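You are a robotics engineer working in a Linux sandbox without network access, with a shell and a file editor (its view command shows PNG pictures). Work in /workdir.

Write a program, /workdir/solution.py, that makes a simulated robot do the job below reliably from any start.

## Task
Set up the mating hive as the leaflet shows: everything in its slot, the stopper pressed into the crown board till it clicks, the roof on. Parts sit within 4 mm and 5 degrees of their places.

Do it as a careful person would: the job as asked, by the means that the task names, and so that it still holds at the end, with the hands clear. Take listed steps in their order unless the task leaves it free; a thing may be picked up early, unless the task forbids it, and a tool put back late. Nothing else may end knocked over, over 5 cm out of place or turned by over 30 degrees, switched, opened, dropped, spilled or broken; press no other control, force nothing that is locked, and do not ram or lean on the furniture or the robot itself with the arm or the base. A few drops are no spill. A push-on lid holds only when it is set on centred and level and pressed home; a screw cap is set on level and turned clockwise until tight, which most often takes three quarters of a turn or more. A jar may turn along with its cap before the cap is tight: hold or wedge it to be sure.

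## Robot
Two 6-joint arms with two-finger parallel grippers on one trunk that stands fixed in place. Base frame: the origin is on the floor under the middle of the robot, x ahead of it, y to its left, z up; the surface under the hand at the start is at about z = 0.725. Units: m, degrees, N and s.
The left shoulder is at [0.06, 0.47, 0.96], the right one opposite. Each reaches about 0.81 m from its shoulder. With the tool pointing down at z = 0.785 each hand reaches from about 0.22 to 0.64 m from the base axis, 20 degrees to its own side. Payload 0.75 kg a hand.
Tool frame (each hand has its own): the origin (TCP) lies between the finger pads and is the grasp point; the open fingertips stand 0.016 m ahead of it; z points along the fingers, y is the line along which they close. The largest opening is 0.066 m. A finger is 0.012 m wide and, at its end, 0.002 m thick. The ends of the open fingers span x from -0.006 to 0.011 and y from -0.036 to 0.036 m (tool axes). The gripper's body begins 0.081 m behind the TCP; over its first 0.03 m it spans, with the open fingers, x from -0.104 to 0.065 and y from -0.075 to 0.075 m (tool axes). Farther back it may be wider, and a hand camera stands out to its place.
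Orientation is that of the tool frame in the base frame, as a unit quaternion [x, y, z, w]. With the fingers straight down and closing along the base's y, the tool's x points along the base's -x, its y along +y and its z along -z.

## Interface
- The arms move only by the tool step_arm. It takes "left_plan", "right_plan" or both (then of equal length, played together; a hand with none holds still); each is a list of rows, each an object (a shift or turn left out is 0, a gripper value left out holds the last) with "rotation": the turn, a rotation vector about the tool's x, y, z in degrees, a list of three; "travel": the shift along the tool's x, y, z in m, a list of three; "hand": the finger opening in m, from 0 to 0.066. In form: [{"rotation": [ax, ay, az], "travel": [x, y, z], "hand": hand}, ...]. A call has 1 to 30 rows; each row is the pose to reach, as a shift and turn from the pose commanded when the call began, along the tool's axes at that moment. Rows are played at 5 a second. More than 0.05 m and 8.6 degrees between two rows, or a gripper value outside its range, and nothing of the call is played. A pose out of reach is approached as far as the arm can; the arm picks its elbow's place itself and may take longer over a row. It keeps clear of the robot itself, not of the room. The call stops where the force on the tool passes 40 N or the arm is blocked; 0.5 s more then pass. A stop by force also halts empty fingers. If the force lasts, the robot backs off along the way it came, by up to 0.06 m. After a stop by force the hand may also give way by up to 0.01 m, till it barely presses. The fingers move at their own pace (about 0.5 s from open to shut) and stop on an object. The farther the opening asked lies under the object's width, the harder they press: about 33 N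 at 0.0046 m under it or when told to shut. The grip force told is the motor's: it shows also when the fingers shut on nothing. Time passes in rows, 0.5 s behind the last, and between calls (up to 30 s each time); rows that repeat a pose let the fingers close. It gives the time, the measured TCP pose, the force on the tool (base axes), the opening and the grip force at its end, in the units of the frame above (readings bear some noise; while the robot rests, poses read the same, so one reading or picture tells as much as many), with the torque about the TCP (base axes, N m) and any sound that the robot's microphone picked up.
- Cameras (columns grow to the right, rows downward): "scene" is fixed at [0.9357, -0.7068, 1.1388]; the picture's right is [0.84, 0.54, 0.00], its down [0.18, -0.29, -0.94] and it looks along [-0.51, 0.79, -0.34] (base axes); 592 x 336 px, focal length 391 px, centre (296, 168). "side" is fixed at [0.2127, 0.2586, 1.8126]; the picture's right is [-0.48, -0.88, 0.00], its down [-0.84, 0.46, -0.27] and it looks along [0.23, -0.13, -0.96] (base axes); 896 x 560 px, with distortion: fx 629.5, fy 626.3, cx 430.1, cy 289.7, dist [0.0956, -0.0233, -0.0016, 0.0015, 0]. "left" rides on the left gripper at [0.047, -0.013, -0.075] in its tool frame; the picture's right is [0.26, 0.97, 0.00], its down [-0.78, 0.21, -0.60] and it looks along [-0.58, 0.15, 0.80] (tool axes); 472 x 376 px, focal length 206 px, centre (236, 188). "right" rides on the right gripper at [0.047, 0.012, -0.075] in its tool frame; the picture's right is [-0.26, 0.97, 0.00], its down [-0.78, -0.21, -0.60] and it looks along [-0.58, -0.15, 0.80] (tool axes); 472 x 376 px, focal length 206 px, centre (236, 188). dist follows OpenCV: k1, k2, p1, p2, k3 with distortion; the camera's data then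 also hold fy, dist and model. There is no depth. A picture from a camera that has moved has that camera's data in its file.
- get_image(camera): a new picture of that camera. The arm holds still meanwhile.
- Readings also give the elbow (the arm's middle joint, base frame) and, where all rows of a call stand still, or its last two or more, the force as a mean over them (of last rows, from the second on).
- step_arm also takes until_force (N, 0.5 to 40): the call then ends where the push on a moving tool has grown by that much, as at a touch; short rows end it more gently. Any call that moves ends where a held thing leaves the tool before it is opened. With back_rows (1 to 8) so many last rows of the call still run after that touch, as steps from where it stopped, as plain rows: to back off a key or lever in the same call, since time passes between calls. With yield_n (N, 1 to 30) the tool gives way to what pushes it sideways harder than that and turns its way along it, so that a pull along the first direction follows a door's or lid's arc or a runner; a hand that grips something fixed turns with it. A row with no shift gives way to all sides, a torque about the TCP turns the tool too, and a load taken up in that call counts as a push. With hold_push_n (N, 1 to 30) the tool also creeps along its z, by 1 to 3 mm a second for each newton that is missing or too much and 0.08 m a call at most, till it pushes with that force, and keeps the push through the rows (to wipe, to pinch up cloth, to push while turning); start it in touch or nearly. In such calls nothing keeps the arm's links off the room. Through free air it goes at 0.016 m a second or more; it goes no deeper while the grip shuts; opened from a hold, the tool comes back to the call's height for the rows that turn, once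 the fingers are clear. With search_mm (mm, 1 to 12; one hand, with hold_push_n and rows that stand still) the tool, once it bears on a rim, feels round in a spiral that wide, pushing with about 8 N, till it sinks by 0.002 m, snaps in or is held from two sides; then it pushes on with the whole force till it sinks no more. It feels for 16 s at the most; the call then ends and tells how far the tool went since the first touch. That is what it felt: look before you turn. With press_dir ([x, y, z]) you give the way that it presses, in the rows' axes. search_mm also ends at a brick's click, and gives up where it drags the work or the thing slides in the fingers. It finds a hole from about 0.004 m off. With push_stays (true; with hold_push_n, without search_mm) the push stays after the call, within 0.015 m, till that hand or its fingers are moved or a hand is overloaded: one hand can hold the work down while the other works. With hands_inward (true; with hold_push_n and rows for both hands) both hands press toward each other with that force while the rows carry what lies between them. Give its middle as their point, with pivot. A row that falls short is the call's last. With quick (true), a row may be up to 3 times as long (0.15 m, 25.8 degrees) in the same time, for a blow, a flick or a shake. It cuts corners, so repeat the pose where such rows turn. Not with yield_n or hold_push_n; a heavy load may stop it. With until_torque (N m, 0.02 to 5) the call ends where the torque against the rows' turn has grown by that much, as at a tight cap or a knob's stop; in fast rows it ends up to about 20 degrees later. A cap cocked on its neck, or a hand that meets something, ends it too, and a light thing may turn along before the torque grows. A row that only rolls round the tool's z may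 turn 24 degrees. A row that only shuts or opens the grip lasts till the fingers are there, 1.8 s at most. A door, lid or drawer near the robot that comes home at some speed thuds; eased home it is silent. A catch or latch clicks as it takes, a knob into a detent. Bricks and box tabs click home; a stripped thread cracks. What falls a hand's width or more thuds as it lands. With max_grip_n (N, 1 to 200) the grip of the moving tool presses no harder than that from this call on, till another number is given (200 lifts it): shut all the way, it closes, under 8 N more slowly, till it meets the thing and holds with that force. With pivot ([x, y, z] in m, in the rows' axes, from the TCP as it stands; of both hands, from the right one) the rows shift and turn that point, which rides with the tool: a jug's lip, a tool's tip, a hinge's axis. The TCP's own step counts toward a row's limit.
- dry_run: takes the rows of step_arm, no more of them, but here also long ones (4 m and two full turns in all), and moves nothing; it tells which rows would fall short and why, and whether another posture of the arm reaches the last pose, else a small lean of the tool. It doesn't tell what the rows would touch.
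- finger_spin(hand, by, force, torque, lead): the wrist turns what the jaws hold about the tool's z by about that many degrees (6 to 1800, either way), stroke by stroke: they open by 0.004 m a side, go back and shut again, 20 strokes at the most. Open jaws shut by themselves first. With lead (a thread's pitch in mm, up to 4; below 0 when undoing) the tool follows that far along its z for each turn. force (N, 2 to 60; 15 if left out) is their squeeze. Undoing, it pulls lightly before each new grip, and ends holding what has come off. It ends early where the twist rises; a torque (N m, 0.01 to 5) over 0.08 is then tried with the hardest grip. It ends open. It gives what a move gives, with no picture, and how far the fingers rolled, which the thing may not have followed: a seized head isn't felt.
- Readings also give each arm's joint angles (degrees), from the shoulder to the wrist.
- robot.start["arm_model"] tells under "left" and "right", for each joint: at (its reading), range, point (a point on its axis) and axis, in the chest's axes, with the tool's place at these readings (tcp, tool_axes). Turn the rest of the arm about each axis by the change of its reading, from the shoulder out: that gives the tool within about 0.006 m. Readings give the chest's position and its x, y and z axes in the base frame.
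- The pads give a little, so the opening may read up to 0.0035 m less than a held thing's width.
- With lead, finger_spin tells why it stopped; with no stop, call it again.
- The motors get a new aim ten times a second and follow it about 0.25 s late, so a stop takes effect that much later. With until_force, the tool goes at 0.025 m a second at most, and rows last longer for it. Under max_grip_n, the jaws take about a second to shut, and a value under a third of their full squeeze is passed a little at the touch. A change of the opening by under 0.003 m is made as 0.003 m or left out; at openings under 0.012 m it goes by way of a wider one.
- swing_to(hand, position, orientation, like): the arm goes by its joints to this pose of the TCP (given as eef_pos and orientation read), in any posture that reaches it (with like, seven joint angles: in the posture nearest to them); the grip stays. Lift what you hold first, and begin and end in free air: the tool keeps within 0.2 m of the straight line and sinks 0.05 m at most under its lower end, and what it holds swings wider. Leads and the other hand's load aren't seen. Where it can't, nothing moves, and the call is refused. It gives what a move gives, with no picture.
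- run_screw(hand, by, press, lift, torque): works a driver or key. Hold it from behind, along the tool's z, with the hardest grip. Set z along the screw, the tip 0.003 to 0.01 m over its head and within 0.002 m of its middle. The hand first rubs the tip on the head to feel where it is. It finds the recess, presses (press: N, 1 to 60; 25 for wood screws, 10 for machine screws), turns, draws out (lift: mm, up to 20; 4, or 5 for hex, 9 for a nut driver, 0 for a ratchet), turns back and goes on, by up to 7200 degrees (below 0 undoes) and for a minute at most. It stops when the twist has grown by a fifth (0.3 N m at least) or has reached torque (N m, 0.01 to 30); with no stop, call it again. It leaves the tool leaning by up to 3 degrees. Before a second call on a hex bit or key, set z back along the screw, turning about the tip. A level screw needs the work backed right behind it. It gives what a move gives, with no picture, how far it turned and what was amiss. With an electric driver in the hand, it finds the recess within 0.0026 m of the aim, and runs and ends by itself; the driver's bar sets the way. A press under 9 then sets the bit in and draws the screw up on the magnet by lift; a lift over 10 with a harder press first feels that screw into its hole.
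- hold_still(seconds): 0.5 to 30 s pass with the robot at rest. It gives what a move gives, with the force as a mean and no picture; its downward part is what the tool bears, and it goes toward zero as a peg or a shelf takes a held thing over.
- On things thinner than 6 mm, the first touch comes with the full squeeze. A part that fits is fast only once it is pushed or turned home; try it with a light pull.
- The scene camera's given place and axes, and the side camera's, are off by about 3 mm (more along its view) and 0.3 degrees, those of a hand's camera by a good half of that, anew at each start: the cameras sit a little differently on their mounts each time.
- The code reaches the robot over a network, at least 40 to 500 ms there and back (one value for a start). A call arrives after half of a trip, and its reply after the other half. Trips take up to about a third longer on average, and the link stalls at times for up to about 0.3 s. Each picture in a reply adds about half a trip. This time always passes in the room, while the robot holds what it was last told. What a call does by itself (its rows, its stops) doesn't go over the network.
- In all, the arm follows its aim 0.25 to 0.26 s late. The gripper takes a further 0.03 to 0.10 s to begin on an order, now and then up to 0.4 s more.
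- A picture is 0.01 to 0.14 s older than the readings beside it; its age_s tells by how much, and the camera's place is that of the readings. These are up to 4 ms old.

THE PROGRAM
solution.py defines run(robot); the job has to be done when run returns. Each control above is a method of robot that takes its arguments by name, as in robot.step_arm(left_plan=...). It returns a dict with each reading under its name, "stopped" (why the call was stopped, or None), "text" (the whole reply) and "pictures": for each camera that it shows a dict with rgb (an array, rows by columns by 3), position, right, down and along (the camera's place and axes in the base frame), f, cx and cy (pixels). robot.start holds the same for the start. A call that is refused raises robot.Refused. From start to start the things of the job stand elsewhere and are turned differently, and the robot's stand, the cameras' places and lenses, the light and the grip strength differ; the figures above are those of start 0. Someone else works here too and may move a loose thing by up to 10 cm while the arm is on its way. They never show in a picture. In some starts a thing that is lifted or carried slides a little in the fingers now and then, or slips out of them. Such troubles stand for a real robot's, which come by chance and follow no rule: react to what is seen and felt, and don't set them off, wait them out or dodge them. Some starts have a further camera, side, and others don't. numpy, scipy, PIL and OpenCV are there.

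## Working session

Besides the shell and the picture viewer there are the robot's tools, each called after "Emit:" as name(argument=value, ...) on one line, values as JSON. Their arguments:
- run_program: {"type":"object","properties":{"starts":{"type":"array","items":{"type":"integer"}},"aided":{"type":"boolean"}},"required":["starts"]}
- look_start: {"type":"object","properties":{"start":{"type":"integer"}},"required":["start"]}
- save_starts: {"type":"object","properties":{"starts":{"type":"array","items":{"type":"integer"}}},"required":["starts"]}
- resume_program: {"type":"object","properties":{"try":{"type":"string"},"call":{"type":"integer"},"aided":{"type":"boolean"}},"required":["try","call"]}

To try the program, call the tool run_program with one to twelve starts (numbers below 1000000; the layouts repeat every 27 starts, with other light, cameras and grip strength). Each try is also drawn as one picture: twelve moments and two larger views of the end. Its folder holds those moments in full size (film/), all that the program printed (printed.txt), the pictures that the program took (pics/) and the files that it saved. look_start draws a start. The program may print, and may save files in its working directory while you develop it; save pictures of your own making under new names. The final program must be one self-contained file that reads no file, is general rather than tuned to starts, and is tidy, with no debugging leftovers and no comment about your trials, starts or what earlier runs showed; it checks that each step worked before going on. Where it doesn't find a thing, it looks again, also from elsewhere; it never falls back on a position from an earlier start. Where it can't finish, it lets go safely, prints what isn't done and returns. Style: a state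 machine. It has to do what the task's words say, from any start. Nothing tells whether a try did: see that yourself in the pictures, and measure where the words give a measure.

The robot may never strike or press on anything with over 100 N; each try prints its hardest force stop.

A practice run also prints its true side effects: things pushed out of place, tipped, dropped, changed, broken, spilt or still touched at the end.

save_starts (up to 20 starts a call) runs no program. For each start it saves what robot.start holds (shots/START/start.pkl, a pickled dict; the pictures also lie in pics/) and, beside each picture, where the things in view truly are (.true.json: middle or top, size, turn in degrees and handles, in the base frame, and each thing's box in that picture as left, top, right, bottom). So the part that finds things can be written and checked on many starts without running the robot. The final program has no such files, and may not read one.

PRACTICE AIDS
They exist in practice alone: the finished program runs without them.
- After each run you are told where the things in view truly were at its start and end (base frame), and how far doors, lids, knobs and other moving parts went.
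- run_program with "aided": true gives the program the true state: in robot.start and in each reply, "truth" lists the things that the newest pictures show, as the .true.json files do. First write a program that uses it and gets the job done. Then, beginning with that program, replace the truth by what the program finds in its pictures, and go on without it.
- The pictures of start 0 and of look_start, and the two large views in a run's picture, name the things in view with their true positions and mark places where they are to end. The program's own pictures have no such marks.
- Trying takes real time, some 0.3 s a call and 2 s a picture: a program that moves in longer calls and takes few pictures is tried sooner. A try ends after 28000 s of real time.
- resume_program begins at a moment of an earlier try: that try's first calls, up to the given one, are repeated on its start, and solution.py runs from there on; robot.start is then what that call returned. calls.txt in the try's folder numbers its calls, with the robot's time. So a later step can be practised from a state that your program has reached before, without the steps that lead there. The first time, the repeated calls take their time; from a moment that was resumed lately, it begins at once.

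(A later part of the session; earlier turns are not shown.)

```bash
cd /workdir/dev; wc -l src/*.py; cat src/h_job.py | head -420
```

```text
   259 src/a_geometry.py
   176 src/b_things.py
   321 src/c_vision.py
   194 src/d_search.py
   229 src/e_arm.py
   175 src/f_parts.py
   419 src/g_plan.py
   601 src/h_job.py
  2374 total


# ------------------------------------------------------------------ the job

# Tool poses for looking the table over with the left hand: x, y, z, turn and tilt.
SURVEY = [(0.44, 0.2, 1.06, -20, 0), (0.32, 0.17, 1.06, -65, 0), (0.29, 0.27, 1.07, 15, 0),
          (0.36, 0.42, 1.06, -80, 0), (0.54, 0.42, 1.05, -100, 12)]
SECOND_SURVEY = [(0.36, 0.08, 1.0, -120, 0), (0.58, 0.2, 1.04, -45, -15), (0.5, 0.48, 1.0, 20, 0), (0.3, 0.5, 1.0, 60, 0)]
PATIENCE = 50


class Job:
    """The state machine. Each state is a method that returns the next state."""

    def __init__(self, robot):
        self.robot, self.belief, self.rng = robot, Belief(), np.random.default_rng(0)
        self.arms = [Arm(side, robot, self.belief, self.call) for side in ("left", "right")]
        self.hive, self.parts = make_hive(), make_parts()
        self.slide, excluder, feeder, *frames, self.crown, self.stopper, self.roof = self.parts
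        self.rack = Thing("frame holder", RACK, HALF_TURN)
        for part, x in zip((*frames, excluder), (*RACK_SLOTS, RACK_END_SLOT)):
            part.parent, part.T = self.rack, shift(x, 0, 12)
        self.large = [self.hive, self.roof, Thing("leaflet", LEAFLET, rests=(rx(-28),)), self.rack, self.crown, feeder]
        self.holder = Thing("slide holder", HOLDER, (EYE, rz(90)))
        self.things = [*self.large, self.holder, self.slide, self.stopper, excluder, *frames]
        for thing in self.things:
            self.belief.reset(thing, thing.doubt())
        self.planner = Planner(self.arms, self.hive, self.things, self.rng)
        self.part = self.arm = self.plan = self.drag = self.passing = self.goal = self.eyes = self.fit = None
        self.stations, self.jams, self.refusals = 0, 0, Counter()

    def run(self):
        state, steps = self.survey, Counter()
        while state:
            steps[self.part] += 1
            patient = steps[self.part] < PATIENCE
            try:
                state = state() if patient else self.finish()
            except (Trouble, self.robot.Refused) as trouble:
                print("Trouble:", trouble)
                state = self.recover if patient else None

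    def call(self, name, **arguments):
        reply = getattr(self.robot, name)(**arguments)
        if name != "get_image":
            for arm in self.arms:
                arm.sense(reply)
        for sound in re.findall("snap|click|pop", str(reply.get("heard"))) if self.part is self.stopper else ():
            self.stopper.placed = sound != "pop"
        return reply

    # -------------------------------------------------------------- seeing

    def known(self):
        return [t for t in self.things if t.known]

    def family(self, thing):
        return [t for t in self.things if t.rides_on(thing)]

    def forget(self, things):
        for thing in things:
            for member in self.family(thing):
                member.known = False

    def photo(self, arm):
        return arm.picture(self.planner.other(arm))

    def match(self, pictures, things):
        """Refines the belief by the pictures. Returns those things that don't show where they should."""
        before, results = self.belief.save(), []
        for size, penalty in ((0, 0), (3, 2.5)):
            for thing in things:
                self.belief.loosen(thing, thing.doubt(size))
            for arm in self.arms:
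                self.belief.loosen(arm, np.eye(6) * math.radians(0.1 * size))
            fit = Fit(self.belief, pictures, things, self.known(), tries=2)
            results.append((fit.merit - penalty, fit, self.belief.save()))
            self.belief.restore(before)
        _, self.fit, after = max(results, key=lambda result: result[0])
        lost = [t for t in things if self.fit.due[t] > 12 and self.fit.share[t] < t.least_share()]
        rest = [t for t in things if not any(t.rides_on(other) for other in lost)]
        if not lost:
            self.belief.restore(after)
            self.fit.keep()
            return []
        lost = [t for t in lost if self.fit.due[t] > 60 or any(p.shows(p.project(t.centre()), 15) for p in pictures)]
        return lost + (self.match(pictures, rest) if rest else [])

    def observe(self, arms, things):
        """Looks at the things with the arms' cameras; they have to be about where they are thought to be."""
        lost = self.match([self.photo(arm) for arm in arms], things)
        self.forget(lost)
        if lost:
            raise Trouble("not where it was: " + ", ".join(t.name for t in lost))

    def glance(self, arm):
        """Takes a picture, and checks by it whatever stands on the table."""
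        picture, things = self.photo(arm), [t for t in self.known() if t.parent in (None, self.rack)]
        if things:
            self.forget(self.match([picture], things))
        return picture

    def spot(self, thing, pictures, guessing=False):
        """Searches the pictures for a thing, together with what rides on it. Guessing, it keeps a likely place if it finds none."""
        family = self.family(thing)
        others = [t for t in self.known() if t not in family]
        hull = outermost(np.vstack([apply(inv(thing.world) @ t.world, t.shape.hull) for t in family]))
        if thing.tumbles and len(pictures) > 1:
            hunt = Rummage(pictures, thing.shape, others, self.planner.ground, self.rng)
            guesses = hunt.best(thing.rests, count=3) + hunt.best(thing.rests, True, 2) + (hunt.fallen(thing.world) if thing.seen else [])
        else:
            hunt = Hunt(pictures, hull, set().union(*(t.shape.materials for t in family)), others, self.rng)
            guesses = hunt.best(thing.rests[:1])
        guesses += [thing.world] * thing.seen
        if len(pictures) == 1:
            guesses = [T for T in guesses if np.linalg.norm((T - pictures[0].camera.world)[:2, 3]) < 0.33]
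        before, results = self.belief.save(), []
        for guess, T in product(guesses, thing.turns if thing.tumbles or thing not in self.parts else [EYE]):
            thing.parent, thing.T = None, guess @ T
            self.belief.reset(thing, thing.doubt(6 if len(pictures) == 1 else 4))
            views = sorted(pictures, key=lambda p: -p.shows(p.project(apply(thing.T, hull))).mean()
                           / np.linalg.norm(p.camera.world[:3, 3] - thing.centre()))[:3]
            fit = Fit(self.belief, views, family, others + family, tries=1, reach=12)
            due = sum(fit.due.values())
            least_due, least_share = 60 if len(pictures) == 1 else 25, max(0.55 - 0.05 * len(pictures), 0.33)
            share, fill = sum(fit.share[t] * fit.due[t] for t in family) / (due + 1), hunt.fill(thing.T)
            self.note(thing, pictures, fit, due, share, fill)
            if due > least_due and share > least_share and fill > (0.7 if len(pictures) == 1 else 0.55):
                results.append((fit.merit, fit, self.belief.save()))
            self.belief.restore(before)
        if results:
            _, self.fit, after = max(results, key=lambda result: result[0])
            self.belief.restore(after)
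            self.fit.keep()
            for member in family:
                member.known = member.seen = True
                if member.parent is self.rack and self.fit.due[member] > 60 and self.fit.share[member] < SEEN:
                    member.parent, member.T, member.known = None, member.world, False
        elif guesses and guessing and not thing.known:
            likeliest = guesses[hunt.score(np.array(guesses)).argmax()]
            if hunt.fill(likeliest) > 0.45:
                thing.parent, thing.T, thing.seen = None, likeliest, True
        return bool(results)

    def note(self, *a):
        pass

    def look_round(self, views):
        """Looks from each view with each empty hand, and finds what is not known yet."""
        pictures = []
        for arm in self.arms:
            if arm.load:
                continue
            arm.open()
            for x, y, z, turned, tilt in views:
                if self.go(arm, pose((x, y * arm.mirror, z)) @ rz(turned * arm.mirror) @ ry(tilt) @ DOWN, must=False):
                    pictures.append(self.glance(arm))
                    for thing in self.large:
                        if not thing.known:
                            self.spot(thing, pictures[-1:])
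            self.park(arm)
        for thing in sorted(self.things, key=lambda t: t.tumbles):
            if is_sought(thing) or thing is self.hive and not self.stations:
                self.spot(thing, pictures, guessing=thing is not self.holder)

    def look_for(self, thing):
        """Looks from several sides at the place where a thing was last."""
        focus, pictures = thing.centre(), []
        below = cast(self.known(), focus + Z, unit(CORNERS * (0.035, 0.035, 0.4) - Z))[0].min()
        focus[2] = np.clip(focus[2] + 1.02 - below, TABLE + 0.04, max(focus[2], TABLE + 0.04))
        for _ in range(5):
            arm, tool = self.planner.fresh_view(focus, pictures)
            if arm is None:
                break
            arm.open()
            self.make_way(arm, [tool])
            if self.go(arm, tool, must=False):
                pictures.append(self.glance(arm))
                for lost in (*sorted(self.things, key=lambda t: t.tumbles), self.holder) if len(pictures) > 1 else ():
                    if is_sought(lost) and (self.is_near(lost, thing) or not lost.seen):
                        self.spot(lost, pictures)
                if thing.known:
                    return
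                thing.tumbles |= len(pictures) > 1 and thing in self.parts and self.planner.ground is not FIELD
        thing.known = thing.placed = thing.placed or thing not in (self.hive, *self.parts)

    def look_closer(self):
        for thing in self.things:
            if is_sought(thing) and thing.seen:
                self.look_for(thing)

    # -------------------------------------------------------------- moving

    def go(self, arm, T, must=True):
        """Takes the tool to a pose through free air."""
        other, goal = self.planner.other(arm), joints_for(arm.shoulder, T)
        chain = self.planner.route(arm, goal) if leeway(arm.shoulder, T) > -2 else None
        if chain is None and leeway(arm.shoulder, T) > -2 and np.abs(other.q - other.home).max() > 8 and not other.load:
            self.park(other)
            chain = self.planner.route(arm, goal)
        if chain is None and must:
            raise Trouble(f"no free way for the {arm.name} arm")
        if chain is not None:
            self.planner.blocked.append(T[:3, 3])
            arm.travel(chain)
            self.planner.blocked.pop()
        return chain is not None

    def slip_to(self, arm, T):
        """Takes the tool to a nearby pose along a straight line, if that is free."""
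        poses = arm.T @ step_poses(np.linspace(0, 1, 10)[:, None] * step_between(arm.T, T))
        gaps = arm.hand().gaps(poses, self.planner.room(arm) + self.planner.other(arm).boxes(), 0.008)
        free = arm.miss(T) < 0.12 and angle_between(arm.T, T) < 20 and gaps.min() >= max(gaps[-1] - MM, 2 * MM)
        if free:
            arm.glide(T, pace=0.016)
        return free

    def park(self, arm):
        chain = self.planner.route(arm, arm.home) if np.abs(arm.q - arm.home).max() > 8 else None
        if chain:
            arm.travel(chain)

    def make_way(self, arm, tools):
        """Parks the other arm if it stands near any of the poses that this tool will take."""
        other = self.planner.other(arm)
        busy = [arm.boxes(q) for q in joints_for(arm.shoulder, np.array(tools))]
        if other.boxes().gaps(EYE, sum(busy[1:], busy[0]), 0.07)[0] < 0.06:
            self.park(other)

    def rise(self, arm):
        """Lifts the tool till it is well clear of everything: straight up, or as nearly so as the arm reaches."""
        inward, ways = unit((arm.shoulder - arm.T[:3, 3]) * (1, 1, 0)), []
        for slope in (0, 0.15, 0.3, 0.6):
            poses = np.array([pose((Z + slope * inward) * h * MM) @ arm.T for h in range(0, 150, 10)])
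            ways.append(poses[np.cumprod(leeway(arm.shoulder, poses) > min(2, leeway(arm.shoulder, arm.T) - 1)) > 0])
        poses = max(ways, key=lambda way: min(len(way), 9))
        gaps = arm.hand().gaps(poses, self.planner.room(arm), 0.033)
        k = (gaps == 0.033).argmax() if gaps.max() == 0.033 else (gaps + np.arange(len(gaps)) * 0.002).argmax()
        if k > 2:
            arm.glide(poses[2], pace=0.006)
        if k:
            arm.glide(poses[k])

    def lower(self, arm, T, points, within=1.2 * MM):
        """Moves the tool to a pose by short steps. False if something holds it up."""
        start, step = arm.T, step_between(arm.T, T)
        count = int(np.linalg.norm(step[:3]) / 0.022) + 1
        for k in range(count):
            goal, bias = start @ step_pose(step * (k + 1) / count), arm.bias.copy()
            for _ in range(3):
                arm.glide(goal, pace=0.008)
                short = (arm.T - goal)[:3, 3] @ unit((start - T)[:3, 3])
                if arm.miss(goal, points) < (within if k == count - 1 else max(within, 2 * MM)) and short < 2 * MM:
                    break
            if short > 2.4 * MM:
                arm.bias = bias
                return False
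        return True

    # -------------------------------------------------------------- taking and letting go

    def close_in(self, arm, thing, grip):
        """Brings the fingers, by sight, to their place at a thing."""
        def tool(back=0):
            return thing.world @ grip.T @ shift(z=-back)

        giver = thing.parent if isinstance(thing.parent, Arm) else None
        eyes, near = [arm, giver] if giver else [arm], [t for t in (thing, thing.parent) if t in self.things]
        if not giver:
            self.make_way(arm, [tool(), tool(120), shift(z=RISE) @ tool()])
        arm.open()
        for back in (120, 85):
            if gripper(WIDE).gaps(tool(back), self.planner.room(), 0.03)[0] > 0.02 and self.go(arm, tool(back), must=False):
                self.observe(eyes, near if giver else [t for t in self.known() if t in near or self.is_near(t, thing)])
                break
        arm.grip(grip.opening)
        if not self.slip_to(arm, tool(BACK_OFF)) and not self.go(arm, tool(BACK_OFF), must=False):
            self.go(arm, tool(2 * BACK_OFF))
        for _ in range(3):
            self.observe(eyes, near)
            off = arm.miss(tool(BACK_OFF))
            arm.settle(tool(BACK_OFF), 1.5 * MM)
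            if off < 4 * MM:
                break
        if not self.lower(arm, tool(), FINGERTIPS):
            arm.glide(tool(BACK_OFF))
            raise Trouble(f"the fingers met something on their way to the {thing.name}")

    def take(self, arm, thing, grip):
        """Grips a thing; the other hand lets it go if it held it."""
        giver = thing.parent if isinstance(thing.parent, Arm) else None
        self.close_in(arm, thing, grip)
        arm.grip(0)
        if not max(0.3 * grip.width, grip.width - 0.012) < arm.width < grip.width + 0.006:
            arm.grip(grip.opening)
            arm.glide(arm.T @ shift(z=-BACK_OFF))
            self.forget([thing])
            raise Trouble(f"the {thing.name} is not between the fingers")
        if giver:
            giver.load = None
            giver.grip(WIDE)
            giver.glide(giver.T @ shift(z=-2 * BACK_OFF))
        thing.parent, thing.T, thing.tumbles = arm, inv(grip.T), thing is not self.hive
        arm.hold(thing, grip)
        self.belief.reset(thing, thing.at_pads(spread(1.5, 0.4, 1.5, 0.8, 2.5, 0.6) if grip.final else spread(2, 1, 2, 5, 5, 5)))

    @staticmethod
    def is_near(one, two):
        return np.linalg.norm(one.centre() - two.centre()) < 0.22

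    def let_go(self, arm, parent):
        """Opens a little, backs out and rises. The thing then rides on the parent, or on the table."""
        thing = arm.load
        arm.mass = 0
        arm.glide(arm.T, learn=0)
        thing.parent, thing.T = parent, inv(parent.world if parent else EYE) @ thing.world
        if parent is None:
            thing.T = laid_down(thing)
        arm.load = None
        arm.grip(min(arm.width + (RELEASE if parent else 3 * RELEASE), WIDE))
        self.belief.reset(thing, thing.doubt(1.5))
        arm.glide(arm.T @ shift(z=-BACK_OFF), pace=0.008)
        self.rise(arm)

    def put_down(self, arm):
        """Stands the held part on a free spot of the table or, failing that, lays it there as it hangs."""
        part = arm.load
        spot = self.planner.aside(arm, part, part.rests[0])
        if spot is None:
            spot = self.planner.aside(arm, part, pose(R=part.world[:3, :3]))
        if spot is None:
            raise Trouble(f"no place to lay the {part.name}")
        tool = spot @ inv(part.T)
        self.go(arm, shift(z=40) @ tool)
        arm.settle(shift(z=8) @ tool, 2 * MM)
        arm.glide(shift(z=-2) @ tool, pace=0.004, learn=0)
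        self.let_go(arm, None)

    # -------------------------------------------------------------- the states

    def survey(self):
        for views in (SURVEY, SECOND_SURVEY):
            if not all(t.known for t in (self.things if self.planner.ground is FIELD else (self.hive, *self.parts))):
                vague = [] if self.slide.known else [self.slide]
                self.look_round(views)
                self.forget(vague)
                self.look_closer()
        missing = [t.name for t in (self.hive, *self.parts) if not t.known]
        if missing:
            raise Trouble("not found: " + ", ".join(missing))
        self.planner.searching = False
        if self.planner.ground is FIELD:
            corners = np.vstack([apply(t.world, t.shape.hull)[:, :2] for t in self.known()])
            self.planner.ground = np.array([corners.min(0), corners.max(0)])
        return self.choose

    def choose(self):
        """Plans for the next part, and has the hive moved first where that helps."""
        left = [p for p in self.parts if not p.placed]
        if not left:
            return self.finish
        self.part = left[0]
        self.plan = self.planner.plan(self.part)
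        if not self.stations or self.plan.cost > 11 and self.stations < 8:
            self.stations += 1
            self.drag = self.planner.station(left)
            if self.drag:
                return self.station
        if isinstance(self.part.parent, Arm):
            return self.decide
        if np.isinf(self.plan.cost):
            self.forget([self.part])
            self.refusals[self.part] += 1
            if self.part is self.slide and self.refusals[self.part] == 4:
                print("The entrance slide has to wait till there is room")
                self.parts.insert(self.parts.index(self.crown) - 1, self.parts.pop(0))
            raise Trouble(f"no way to take the {self.part.name}")
        return self.push if self.plan.push else self.pick

    def station(self):
        """Slides the hive by a wall to where the arms reach its slots."""
        (_, arm, grip, way), hive = self.drag, self.hive
        print("Sliding the hive within reach")
        self.make_way(arm, way[::4] @ grip.T)
        self.take(arm, hive, grip)
        for stretch in np.array_split(way, math.ceil(len(way) / 12)):
            arm.follow(joints_for(arm.shoulder, stretch @ grip.T))
            self.belief.loosen(hive, hive.doubt(2))
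            self.observe([arm], [hive])
        self.let_go(arm, None)
        self.inspect(arm, [hive])
        return self.choose

    def inspect(self, arm, things):
        """Looks at things from a good viewpoint."""
        arm.open()
        view = self.planner.viewpoint(arm, [(t.shape, t.world) for t in things], things[0].centre(),
                                      self.planner.room() + self.planner.other(arm).boxes())
        if view is not None:
            self.go(arm, view, must=False)
        self.observe([arm], things)

    def push(self):
        """Pushes the part along the table with the shut fingers; then it has to be found again."""
        arm, part, push = self.plan.arm, self.part, self.plan.push
        print("Pushing the", part.name, "to where it is easier to take")
        self.planner.shunned[push.heading] += 1
        self.planner.shunned[part] = max(self.planner.shunned[part], 0) + 1
        self.close_in(arm, part, Grip(inv(part.world) @ push.ready, 0, 0, 0, False))
        first, last = (T @ inv(push.ready) @ arm.T for T in (push.first, push.last))
        part.T, part.known, part.tumbles = last @ inv(first) @ part.T, False, True
        for T in (first, last):
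            arm.glide(T, pace=0.005, learn=0, push=push.weight)
        arm.glide(shift(z=15) @ arm.T @ shift(z=-BACK_OFF), learn=0)
        return self.recover

    def pick(self):
        print("Taking the", self.part.name)
        self.planner.tried.append(self.part.world @ self.plan.grip.T)
        self.planner.shunned[self.part] -= 2
```

```bash
cd /workdir/dev; sed -n 420,601p src/h_job.py
```

```text
        self.planner.shunned[self.part] -= 2
        self.jams = 0
        self.take(self.plan.arm, self.part, self.plan.grip)
        self.rise(self.plan.arm)
        return self.decide

    def decide(self):
        """Chooses, by how the part lies in the fingers, between seating it, passing it on and laying it down."""
        part = self.part
        arm = self.arm = part.parent
        self.belief.loosen(part, part.doubt())
        self.observe([arm], [part])
        self.goal = self.planner.goal_for(arm, part, arm.width)
        if self.jams > 1 and part.stands:
            return self.set_aside
        if self.goal is not None:
            return self.seat
        arm.load_grip = Grip(inv(part.T), arm.width, min(arm.width + 0.012, WIDE), np.inf, True)
        part.grips.append(arm.load_grip)
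        place = self.planner.place_costs(part, self.hive.world[None], self.planner.room(part, self.hive))[0].min(1)
        mine, theirs = place if arm is self.arms[0] else place[::-1]
        there_and_back = np.where([g.final or part.stands for g in part.grips], np.inf, mine.min())
        for costs in (theirs, there_and_back):
            self.passing = self.planner.handover(arm, part, arm.load_grip, costs)
            if np.isfinite(self.passing[0]):
                return self.hand_over
        if not part.stands:
            raise Trouble(f"the place of the {part.name} is out of reach")
        return self.set_aside

    def hand_over(self):
        print("Passing it to the other hand")
        giver, (_, grip, meeting) = self.arm, self.passing
        self.make_way(giver, [meeting @ inv(self.part.T)])
        self.go(giver, meeting @ inv(self.part.T))
        self.take(self.planner.other(giver), self.part, grip)
        return self.decide

    def set_aside(self):
        print("Laying it where it is easier to take")
        self.put_down(self.arm)
        if self.jams > 1:
            self.forget([self.part])
            return self.recover
        self.inspect(self.arm, [self.part])
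        return self.choose

    def watch(self, tools):
        """Sets the free hand where its camera sees the part go in. Returns the arms that look."""
        arm, part, other = self.arm, self.part, self.planner.other(self.arm)
        room = self.planner.room(part)
        for T in tools:
            room += arm.boxes(joints_for(arm.shoulder, T))
        gate = self.hive.world @ part.stops[1] @ self.goal
        room += part.shape.solid.moved(gate) + part.shape.solid.moved(self.hive.world @ part.stops[0] @ self.goal)
        other.open()
        for more in (TRUNK, arm.boxes(), arm.boxes()):
            view = self.planner.viewpoint(other, [(part.shape, gate), (HIVE, self.hive.world)], apply(gate, part.shape.middle), room + more)
            if view is not None and (other.miss(view) < MM or self.go(other, view, must=False)):
                return [arm, other]
        self.park(other)
        return [arm]

    def site(self, part):
        """The hive's pose, shifted for the stopper by as much as the crown board is off its middle."""
        return self.hive.world @ pose(self.crown.T[:3, 3] * (1, 1, 0) * (part is self.stopper))

    def seat(self):
        """Lines the part up by sight at each stop, and lowers it to its goal."""
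        arm, part, hive = self.arm, self.part, self.hive
        points = apply(part.T, part.shape.hull)

        def tool(stop):
            return self.site(part) @ stop @ self.goal @ inv(part.T)

        self.eyes = self.watch([tool(stop) for stop in (part.stops[0], part.stops[1], EYE)])
        self.go(arm, tool(part.stops[0]))
        k, hitches, looks = 0, 0, 0
        while True:
            self.belief.loosen(hive, hive.doubt(0.2))
            if part is self.stopper and k:
                self.observe(self.eyes, [hive, self.crown])
            else:
                self.belief.loosen(part, part.doubt(0.15 * len(self.eyes)))
                self.observe(self.eyes, [part, hive] + [self.crown] * (part is self.stopper))
            at, goal = inv(self.site(part)) @ part.world, part.stops[k] @ self.goal
            looks += 1
            if k > 1 and part.off(at, goal)[:, 2].max() > (part.proud if k == len(part.stops) - 1 else 2.4) * MM:
                hitches += 1
                if hitches > 5:
                    self.jams += 1
                    raise Trouble(f"the {part.name} does not go in")
                k, looks = 0 if part is self.stopper else k - 1, 0
                self.belief.loosen(part, part.doubt(0.5))
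                arm.glide(tool(part.stops[k]), learn=0)
                arm.settle(tool(part.stops[k]), 0.7 * MM, points)
                continue
            if k == len(part.stops) - 1:
                return self.leave
            off = np.abs(apply(at, part.shape.hull) - apply(goal, part.shape.hull))[:, :2].max()
            arm.settle(tool(part.stops[k]), (2.5 if k == 0 else 0.8) * MM, points)
            if off < (6 if k == 0 else 1.8) * MM or looks > 3:
                k, looks = k + 1, 0
                self.lower(arm, tool(part.stops[k]), points)

    def leave(self):
        """Lets the part go and sees that it stays in its place. The stopper is pushed home first."""
        arm, part = self.arm, self.part
        if part is self.stopper:
            self.push_home(arm.T)
            arm.grip(0.04)
        self.let_go(arm, self.hive)
        arm.open()
        self.observe(self.eyes, [part, self.hive] + [self.crown] * (part is self.stopper))
        off = part.off(inv(self.site(part)) @ part.world, part.stops[-1] @ self.goal)
        if not part.placed and (np.linalg.norm(off.mean(0)[:2]) > 4 * MM or off[:, 2].max() > 4.5 * MM):
            raise Trouble(f"the {part.name} is not in its place")
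        if part is self.stopper and not part.placed:
            return self.press
        part.placed = True
        if part is not self.crown:
            part.T = self.goal
        return self.choose

    def push_home(self, T):
        """Bears down on the stopper, harder and harder, till it clicks. Some push stays, so as not to draw it out again."""
        for push in (8, 14, 19, 23, 27):
            if not self.stopper.placed:
                self.arm.bear_down(T, push)
        self.arm.bear_down(self.arm.T, 9)

    def press(self):
        """Pushes on the stopper's top with both fingertips."""
        arm = self.arm
        home = pose(apply(self.site(self.stopper) @ self.goal, Z * STOPPER.high[2]), arm.T[:3, :3]) @ inv(TIP)
        arm.grip(0.013)
        arm.settle(shift(z=12) @ home, 1.5 * MM)
        arm.glide(shift(z=4) @ home, pace=0.004, learn=0)
        self.push_home(home)
        arm.glide(shift(z=BACK_OFF) @ home, learn=0)
        if not self.stopper.placed:
            raise Trouble("the stopper did not click")
        return self.choose

    def recover(self):
        """Gets the hands clear and finds again what is not where it was."""
        for arm in self.arms:
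            if arm.has_lost_load():
                thing, arm.load, arm.mass = arm.load, None, 0
                thing.parent, thing.T, thing.known = None, thing.world, False
            elif arm.load and not arm.load.known:
                self.belief.loosen(arm.load, arm.load.doubt(4))
                for member in self.family(arm.load):
                    member.known = True
        if self.hive.parent:
            self.let_go(self.hive.parent, None)
        for arm in self.arms:
            self.rise(arm)
        self.planner.searching = not all(t.known for t in self.things if t.seen)
        self.look_closer()
        return self.survey

    def finish(self):
        """Tells what is left, lays down what is held and gets the hands clear."""
        left = [part.name for part in self.parts if not part.placed]
        print("Not done: " + ", ".join(left) if left else "The hive is set up")
        for arm in self.arms:
            if arm.load is self.hive:
                self.let_go(arm, None)
            elif arm.load:
                self.put_down(arm)
            self.rise(arm)
            self.park(arm)


def is_sought(thing):
    """Whether a thing has to be searched for by itself, and not with what it rides on."""
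    return not thing.known and (thing.parent is None or isinstance(thing.parent, Thing) and thing.parent.known)


def run(robot):
    Job(robot).run()
```

```bash
cd /workdir/dev; cat src/d_search.py; cat dev.py
```

```text
# ------------------------------------------------------------------ searching by colour

FIELD = np.array([(0.16, -0.58), (0.72, 0.58)])


def table_look(picture):
    """The features of the bare table in this picture."""
    x, y = np.meshgrid(np.linspace(0.25, 0.65, 50), np.linspace(-0.55, 0.55, 120))
    points = np.c_[x.ravel(), y.ravel(), np.full(x.size, TABLE)]
    uv = picture.project(points)
    seen = sample(picture.features, uv[None])[0][picture.shows(uv)]
    seen = seen[np.all(np.abs(seen - TABLE_LOOK) < (0.42, 0.17, 0.2), 1)]
    return np.median(seen, 0) if len(seen) > 100 else TABLE_LOOK


def palette(picture):
    """Four looks of each material in this picture's light, from dull to bright, where its colours may burn out."""
    up, side = np.moveaxis(LOOKS + table_look(picture) - TABLE_LOOK, 1, 0)
    bright, red, blue = np.moveaxis([side, (side + up) / 2, up, up + (0.12, 0, 0)], 2, 0)
    logs = np.stack([bright + red / 4, bright - red / 4, bright + 0.6 * blue], -1) / 0.6
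    return features(np.minimum(np.exp(logs) - 12, 255))


def likeness(seen, looks, shade=1.0):
    """For each pixel, from 0 to 1, how much it is like one of the looks. Being darker counts by the share shade."""
    best = 0
    for look in looks:
        strength = np.linalg.norm(look[..., 1:] - TABLE_LOOK[1:], axis=-1, keepdims=True)
        off = (seen - look) / np.float32((0.2, 0.06, 0.07) + strength * (0, 0.12, 0.15))
        off[..., 0] *= np.where(off[..., 0] < 0, shade, 1)
        best = np.maximum(best, 1 / (1 + (off * off).sum(-1) / 4) ** 3)
    return best


def look_alike(shape, materials):
    """Whether a shape shows any colour much like one of the materials. The leaflet shows them all."""
    return shape is LEAFLET or any(np.linalg.norm(LOOKS[a, 0, 1:] - LOOKS[b, 0, 1:]) < 0.45 for a in shape.materials for b in materials)


def scattered(places, scores, count, crowd):
    """The indices of the best places, but of no more than a crowd close together."""
    out = []
    for k in np.argsort(-scores)[:50 * count]:
        if len(out) < count and (np.linalg.norm(places[out] - places[k], axis=1) < 0.06).sum() < crowd:
            out.append(k)
    return out


class Hunt:
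    """Finds poses at which the outline of a convex body is filled with its colours, and no more."""
    WAYS = np.array([(math.cos(a), math.sin(a)) for a in np.arange(0.2, 2 * math.pi, math.pi / 6)], np.float32)

    def __init__(self, pictures, hull, materials, others, rng):
        self.hull, self.rng, self.views = hull, rng, []
        self.middle = (hull.min(0) + hull.max(0)) / 2
        for picture in pictures:
            covered, mistakable = picture.hidden.copy(), picture.hidden.copy()
            for other in others:
                for mask in (covered, mistakable)[:1 + look_alike(other.shape, materials)]:
                    picture.cover(apply(other.world, other.shape.hull)[None], 1, mask)
            looks = palette(picture)[:3]
            like = likeness(picture.features, looks[:, list(materials)].reshape(-1, 3))
            like = like / (like + likeness(picture.features, looks[:1, MATERIAL["table"]]) + 0.08) * (mistakable == 0)
            shown = (covered == 0) | (like > 0.4)
            self.views.append((picture, np.pad((like - 0.4) * shown, 1), np.pad(shown, 1)))

    def score(self, poses):
        return self.measure(poses)[0]

    def fill(self, T):
        """How much the part of the body that shows, at a pose, has its colours."""
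        _, inside, showing = self.measure(T[None])
        return (0.4 * showing + inside)[0] / (showing[0] + 0.1)

    def measure(self, poses):
        total = np.zeros((3, len(poses)))
        for picture, like, shown in self.views:
            middle = apply(poses, self.middle[None])[:, 0]
            ahead = (middle - picture.camera.world[:3, 3]) @ picture.camera.world[:3, 2] > 0.08
            i = np.flatnonzero(ahead & (np.abs(picture.project(middle) - picture.size / 2) < picture.size * 0.6).all(1))
            uv = picture.project(apply(poses[i], self.hull)).astype(np.float32)
            rim = np.take_along_axis(uv, (uv @ self.WAYS.T).argmax(1)[..., None], 1)
            rim = np.concatenate([rim, (rim + np.roll(rim, 1, 1)) / 2, (rim + 3 * np.roll(rim, 1, 1)) / 4], 1)
            centre = rim.mean(1, keepdims=True)
            out = rim - centre
            band = unit(out) * (2 + 0.06 * np.linalg.norm(out, axis=2, keepdims=True))
            rings = np.stack([centre + out * 0.45, rim - band, rim + 1.3 * band])
            u, v = np.moveaxis(np.clip(rings + 1.5, 0, picture.size + 1).astype(int), -1, 0)
            colour = like[v, u].mean(2)
            inside, showing = (0.4, 0.6) @ colour[:2], (0.4, 0.6) @ shown[v[:2], u[:2]].mean(2)
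            total[:, i] += inside - 0.8 * colour[2] * showing, inside, showing
        return total

    def stand(self, places, turns):
        """Poses with the middle over x, y and the lowest corner at z."""
        poses = np.tile(EYE, (len(places), 1, 1))
        poses[:, :3, :3] = turns
        poses[:, :3, 3] = places - np.c_[(turns @ self.middle)[:, :2], (turns[:, 2] @ self.hull.T).min(1)]
        return poses

    def field(self):
        """Where the body's middle may be; that of a large one also somewhat beyond the arms' reach."""
        return FIELD + [(0, 0), (np.ptp(self.hull, axis=0).max() / 6, 0)]

    def best(self, rests, tumbled=False, count=4, draws=7000):
        """The likeliest poses, resting on the table in one of the given ways or lying anyhow."""
        rng = self.rng
        places = np.c_[rng.uniform(*self.field(), (draws, 2)), np.full(draws, TABLE)]
        turns = Rotation.from_rotvec(rng.uniform(-math.pi, math.pi, (draws, 1)) * (0, 0, 1)).as_matrix()
        turns = turns @ np.array(rests)[rng.integers(len(rests), size=draws), :3, :3]
        return self.climb(places, turns, tumbled, count)

    def fallen(self, T, draws=30000):
        """The likeliest poses after a fall from the given one, on top of whatever was below."""
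        rng, middle = self.rng, apply(T, self.middle)
        places = np.c_[middle[:2] + rng.normal(size=(draws, 2)) * 0.045, rng.uniform(TABLE, min(middle[2], TABLE + 0.14) + MM, draws)]
        turns = Rotation.from_rotvec(rng.normal(size=(draws, 3)) * rng.choice((0.1, 0.4, 1.5), (draws, 1))).as_matrix()
        return self.climb(places, turns @ T[:3, :3], True, 3)

    def climb(self, places, turns, tumbled, count):
        rng = self.rng
        keep = scattered(places, self.score(self.stand(places, turns)), 40, 10)
        places, turns = places[keep], turns[keep]
        free = np.array([1, 1, tumbled, tumbled, tumbled, 1])
        for k, size in enumerate((1, 1, 0.5, 0.5, 0.25, 0.12) + (0.7, 0.5, 0.35, 0.25, 0.25, 0.12) * 2 * tumbled):
            steps = rng.normal(size=(len(places), 30, 6)) * free * size * (0.014, 0.014, 0.008, 0.4, 0.4, 0.4)
            steps[:, 0] = 0
            near = (places[:, None] + steps[..., :3]).reshape(-1, 3)
            near = np.clip(near, *np.c_[self.field(), (TABLE, np.inf)])
            turned = Rotation.from_rotvec(steps[..., 3:].reshape(-1, 3)).as_matrix() @ np.repeat(turns, 30, 0)
            scores = self.score(self.stand(near, turned)).reshape(-1, 30)
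            keep = scores.argmax(1) + 30 * np.arange(len(places))
            keep = keep[np.argsort(-scores.max(1))[:max(70 - 6 * k, 14)]]
            places, turns, scores = near[keep], turned[keep], scores.flat[keep]
        poses, out = self.stand(places, turns), []
        for k in np.argsort(-scores):
            if scores[k] > max(0.15, 0.45 * scores.max()) and not any(self.same(poses[k], poses[i]) for i in out):
                out.append(k)
        return list(poses[out][scattered(places[out], scores[out], count, 2)])

    def same(self, A, B):
        apart = np.linalg.norm(apply(A, self.hull)[:, None] - apply(B, self.hull), axis=2)
        return apart.min(1).mean() < 0.008 + 0.06 * np.ptp(self.hull, axis=0).max()


class Rummage(Hunt):
    """Finds poses of a thing that may lie on or in others: its faces explain the pictures better than these do."""

    def __init__(self, pictures, shape, others, ground, rng):
        self.hull, self.middle, self.rng, self.views = shape.hull, shape.middle, rng, []
        self.solid, self.room = shape.solid, sum((other.boxes() for other in others), TABLE_TOP)
        materials = sorted(shape.materials)
        self.points, self.normals, stuff = shape.skin()
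        self.layer = np.searchsorted(materials, stuff)
        for picture in pictures:
            seen, looks = cv2.resize(picture.features, picture.size // 2, interpolation=cv2.INTER_AREA), palette(picture)
            rows, columns = np.indices(seen.shape[:2])
            seen = np.stack([seen, cv2.GaussianBlur(seen, (0, 0), 1.5)])
            eye, R = picture.camera.world[:3, 3], picture.camera.world[:3, :3]
            rays = unit(np.c_[(np.c_[columns.ravel(), rows.ravel()] * 2 + 0.5 - picture.centre) / picture.f, np.ones(rows.size)]) @ R.T
            depth, expected, _ = (x.reshape(*rows.shape, *x.shape[1:]) for x in cast(others, eye, rays))
            foot = (eye + rays * (TABLE - eye[2]) / np.minimum(rays[:, 2:], -MM))[:, :2].reshape(*rows.shape, 2)
            unknown = np.isinf(depth) & ((foot < ground[0] - 0.04) | (foot > ground[1] + 0.04)).any(2) | (expected == MATERIAL["paper"])
            like = np.array([likeness(seen, looks[:, m], 0.7).max(0) for m in materials])
            odds = np.log((0.75 * like + 0.2 * like.max(0) + 0.05) / (likeness(seen, looks[:, expected], 0.5).max(0) + 0.05)) / 3
            odds = np.where(unknown, np.minimum(odds, (like - 0.7) / 3), odds)
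            depth[picture.hidden[::2, ::2] > 0] = 0
            self.views.append((picture, np.pad(odds, ((0, 0), (1, 1), (1, 1))), np.pad(depth, 1)))

    def score(self, poses):
        """Less for floating, and for reaching into other things."""
        gaps = self.solid.gaps(poses, self.room, 0.015) if len(poses) < 5000 else 0
        return self.measure(poses)[0] - 12 * len(self.views) * np.maximum(np.abs(gaps) - 0.003, 0)

    def fill(self, T):
        odds, showing = self.measure(T[None])
        return 0.4 + odds[0] / (showing[0] + 0.1)

    def measure(self, poses):
        some = slice(None, 40 if len(poses) > 5000 else 160)
        points, normals, layer = np.float32(self.points[some]), np.float32(self.normals[some]), self.layer[some]
        total = np.zeros((2, len(poses)))
        for picture, odds, depth in self.views:
            local = np.float32(inv(picture.camera.world) @ poses)
            at = apply(local, points)
            far = np.sqrt((at * at).sum(2))
            facing = np.maximum(-(at * (normals @ np.swapaxes(local[:, :3, :3], 1, 2))).sum(2) / far, 0)
            uv = at[..., :2] / np.maximum(at[..., 2:], MM) * np.float32(picture.f / 2) + np.float32(picture.centre / 2 + 1.25)
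            u, v = np.moveaxis(np.clip(uv, 0, picture.size // 2 + 1).astype(int), -1, 0)
            showing = 4 * facing * (far < depth[v, u] + 0.004)
            total += (showing * odds[layer, v, u]).mean(1), showing.mean(1)
        return total
"""Development harness: logs, overlays, replay."""
import os
os.environ.setdefault('OMP_NUM_THREADS','1'); os.environ.setdefault('OPENBLAS_NUM_THREADS','1')
import sys, time, pickle, traceback, glob, re
sys.path.insert(0,'/workdir/dev')
import main
from main import *
from world import true_pose, NAMES
np.set_printoptions(precision=2,suppress=True,linewidth=200)
class Logged:
    def __init__(s,r):
        s.t0=time.time(); s.r=r; s.start=r.start; s.Refused=r.Refused; s.n=0; s.clock=0; s.truth={}; s.f=open('log.pkl','wb'); s.put('start',{},r.start)
    def put(s,name,a,rep):
        pickle.dump((name,a,rep),s.f); s.f.flush()
        if isinstance(rep,dict):
            s.clock=rep.get('clock',s.clock)
            if rep.get('truth'): s.truth=rep['truth']
    def __getattr__(s,name):
        def f(**a):
            try: rep=getattr(s.r,name)(**a)
            except s.Refused as e: s.put(name,a,str(e)); raise
            s.n+=1; s.put(name,a,rep)
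            if time.time()-s.t0>3000: raise TimeoutError('dev limit')
            if name!='get_image':
                extra=[l for l in rep['text'].split('\n') if l.strip() and not l.startswith(('clock','left_','right_','chest','left joints allow','right joints allow','stops so far'))]
                if extra: print('   [%d] %s'%(s.n,' | '.join(extra)[:400]))
            return rep
        return f
def read_log(run):
    f=open(f'/workdir/runs/{run}/log.pkl','rb'); out=[]
    while True:
        try: out.append(pickle.load(f))
        except EOFError: return out
def read_first(run): return pickle.load(open(f'/workdir/runs/{run}/log.pkl','rb'))[2]
class Replay:
    class Refused(Exception): pass
    def __init__(s,run): s.L=read_log(run); s.start=s.L[0][2]; s.i=0; s.n=0; s.clock=0; s.truth={}
    def __getattr__(s,name):
        def f(**a):
            s.i+=1
            if s.i>=len(s.L): raise SystemExit('end of log')
            n,b,rep=s.L[s.i]
            if n!=name or set(a)!=set(b) and name!='get_image' or a.get('camera')!=b.get('camera'): raise SystemExit(f'diverged at {s.i}: {name} {list(a)} vs {n} {list(b)}')
            if isinstance(rep,str): raise s.Refused(rep)
            s.n+=1; s.clock=rep.get('clock',s.clock)
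            if rep.get('truth'): s.truth=rep['truth']
            return rep
        return f
def overlay(job,pictures,things,tag,k=2):
    ims=[]; dots=[]
    for p in pictures[:4]:
        im=cv2.resize(p.rgb,None,fx=k,fy=k,interpolation=cv2.INTER_CUBIC)
        for t in things:
            o=Outline(p,t,list(dict.fromkeys(job.known()+[t])),900)
            if not len(o.points): continue
            score,at=o.profile(3.5,0.5); v=(score*np.exp(-0.5*at**2)).max(1)
            for u,x in zip((p.project(apply(t.world,o.points))+.5)*k-.5,v): im[int(round(u[1])),int(round(u[0]))]=(0,255,0) if x>.45 else (0,0,255) if x>.15 else (255,0,255)
        ims.append(im)
    os.makedirs('ov',exist_ok=True); cv2.imwrite(f'ov/{job.robot.n:04d}_{tag}.jpg',np.hstack(ims)[...,::-1],[1,92,cv2.IMWRITE_JPEG_SAMPLING_FACTOR,cv2.IMWRITE_JPEG_SAMPLING_FACTOR_444])
def short(t): return t.name.replace('comb frame ','fr').split()[-1][:6]
def vs_truth(job,things):
    out=[]
    for t in things:
        c=[u for u in job.robot.truth or () if t.name.startswith(u['name'])]
        if c and t.name!='leaflet':
            u=min(c,key=lambda u:np.linalg.norm(u['centre']-t.centre())); T=t.world
            out.append('%s%s y%+.0f t%.0f/%.0f'%(short(t),((t.centre()-u['centre'])*1000).round(0),(math.degrees(math.atan2(T[1,0],T[0,0]))-u['yaw']+90)%180-90,math.degrees(math.acos(min(1,T[2,2]))),u['tilt']))
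    return ' '.join(out)
class Dev(Job):
    def say(s,*a): print('%4d %5.0fs'%(s.robot.n,s.robot.clock),*a,flush=True)
    depth=0
    def match(s,pictures,things):
        if not s.depth: s.snap(pictures,things)
        t0=time.process_time(); s.depth+=1; lost=super().match(pictures,things); s.depth-=1
        if s.depth: return lost
        f=s.fit; txt=' '.join('%s %.2f/%.0f'%(short(t),f.share[t],f.due[t]) for t in f.things if f.due[t]>1)
        held=[t for t in things if t in s.parts and (isinstance(t.parent,Arm) or t.parent is s.hive) and s.hive in things and t is s.part]
        for t in held:
            g=min(t.goals,key=lambda g:angle_between(g,inv(s.hive.world)@t.world)); e=step_between(g,inv(s.hive.world)@t.world)
            txt+=' | off %s %s'%((g[:3,:3]@e[:3]*1000).round(1),np.degrees(g[:3,:3]@e[3:]).round(1))
        s.say('match',''.join(p.camera.arm.name[0] for p in pictures),txt,'LOST '+str([t.name for t in lost]) if lost else '','%.1fs'%(time.process_time()-t0),vs_truth(s,things[:2]))
        overlay(s,pictures,things,'m'); return lost
    def case(s,thing,pictures):
        os.makedirs('cases',exist_ok=True)
        P=[(dict(rgb=p.rgb,f=p.f[0],cx=p.centre[0]+.5,cy=p.centre[1]+.5),s.arms.index(p.camera.arm),p.camera.read,p.hidden,p.truth) for p in pictures]
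        pickle.dump((s.data(),s.things.index(thing),P),open('cases/%04d_%s.pkl'%(s.robot.n,short(thing)),'wb'))
    def spot(s,thing,pictures,*more,**kw):
        if thing.tumbles and len(pictures)>1: s.case(thing,pictures)
        t0=time.process_time(); ok=super().spot(thing,pictures,*more,**kw)
        if ok or len(pictures)>1: s.say('spot',thing.name,len(pictures),ok,'%.2f/%.0f'%(s.fit.share[thing],s.fit.due[thing]) if ok else '',thing.centre().round(3),'%.1fs'%(time.process_time()-t0),vs_truth(s,[thing]) if ok else '')
        if ok: overlay(s,list({p:0 for p,t in s.fit.pairs}),s.family(thing),'s'+short(thing))
        return ok
    def lower(s,arm,T,points,*a):
        ok=super().lower(arm,T,points,*a)
        s.say('   lower',ok,((arm.T-T)[:3,3]*1000).round(1),'miss %.1f'%(arm.miss(T,points)*1000),'F',arm.force); return ok
    def take(s,arm,thing,grip):
        T=thing.world@grip.T
        s.say('take',arm.name,thing.name,'tilt %.0f'%math.degrees(math.acos(np.clip(-T[2,2],-1,1))),'q',joints_for(arm.shoulder,T).round(0),'w %.1f'%(grip.width*1000)); super().take(arm,thing,grip); s.say('   width %.1f'%(arm.width*1000))
    def choose(s):
        if not getattr(s,'told',0): s.told=1; s.say('ALL',vs_truth(s,s.known()),[a.error for a in s.arms])
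        s.dump(); return super().choose()
    def photo(s,arm):
        p=super().photo(arm); p.n=s.robot.n; p.truth=s.robot.truth; return p
    def snap(s,pictures,things):
        with open('snaps.pkl','ab') as f: pickle.dump(dict(s.data(),n=s.robot.n,pics=[p.n for p in pictures],things=[s.things.index(t) for t in things],part=s.part and s.things.index(s.part)),f)
    def dump(s): os.makedirs('st',exist_ok=True); pickle.dump(s.data(),open(f'st/{s.robot.n:04d}.pkl','wb'))
    def data(s):
        idx=lambda n:None if n is None else s.belief.nodes.index(n)
        d={'nodes':[(idx(n.parent),n.state(),{k:getattr(n,k) for k in ('known','seen','tumbles','placed','bias','way','aim','aim_is_exact','opening','read','width') if hasattr(n,k)}) for n in s.belief.nodes],'cov':s.belief.cov,'stations':s.stations,'ground':s.planner.ground}
        return d
    def load(s,path):
        d=pickle.load(open(path,'rb')) if isinstance(path,str) else path; N=s.belief.nodes
        for n,(p,st,more) in zip(N,d['nodes']):
            n.parent=None if p is None else N[p]; n.__dict__.update(more); n.nudge(st,np.zeros(6))
        s.belief.cov=d['cov']; s.stations=d['stations']; g=d.get('ground'); s.planner.ground=FIELD if g is None or np.array_equal(g,FIELD) else np.array([g.min(0),g.max(0)]); s.planner.searching=False
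        for t in s.things: t.seen=t.seen or t.known
class Surveyor(Dev):
    def survey(s):
        s.look_round(SURVEY); s.say('ALL',vs_truth(s,s.known()),[a.error for a in s.arms]); s.dump()
def survey(robot):
    out=sys.stdout; sys.stdout=open('log.txt','w'); Surveyor(Logged(robot)).run(); sys.stdout.close(); sys.stdout=out
def run(robot,resume=None):
    out=sys.stdout; sys.stdout=open('log.txt','w',buffering=1)
    try: run_(robot,resume)
    finally: sys.stdout.close(); sys.stdout=out
    L=open('log.txt').read().split('\n'); c=Counter(re.sub(r'[0-9.]{3,}','',l)[:70] for l in L if l.startswith(('Trouble','Not done','The hive is','Traceback')))
    print('; '.join('%s x%d'%kv for kv in c.items()),'|',L[-2][:160])
def run_(robot,resume=None):
    t0=time.time()
    if resume:
        class R:
            start=dict(robot.start,**{k:v for k,v in read_first(resume[0]).items() if k not in('truth',)})
            def __getattr__(s,n): return getattr(robot,n)
        r=Logged(R()); job=Dev(r); job.load(f'/workdir/runs/{resume[0]}/st/{resume[1]:04d}.pkl'); r.n=resume[1]
    else: r=Logged(robot); job=Dev(r)
    try: job.run()
    except Exception: traceback.print_exc(file=sys.stdout)
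    job.say('END placed',[short(p) for p in job.parts if p.placed],'real %.0fs'%(time.time()-t0))
def full(run): return os.path.basename(sorted(glob.glob(f'/workdir/runs/{run}*'))[0])
def resumed(run):
    m=re.search(r"\('(\w+)',(\d+)\)",open(f'/workdir/runs/{run}/solution.py').read()); return m and (m[1],int(m[2]))
if __name__=='__main__':
    os.system('rm -rf /tmp/rp'); os.makedirs('/tmp/rp'); os.chdir('/tmp/rp'); name=full(sys.argv[1]); r=Replay(name); job=Dev(r); R=resumed(name)
    if R: job.load(f'/workdir/runs/{R[0]}/st/{R[1]:04d}.pkl'); r.n=R[1]
    job.run()
```

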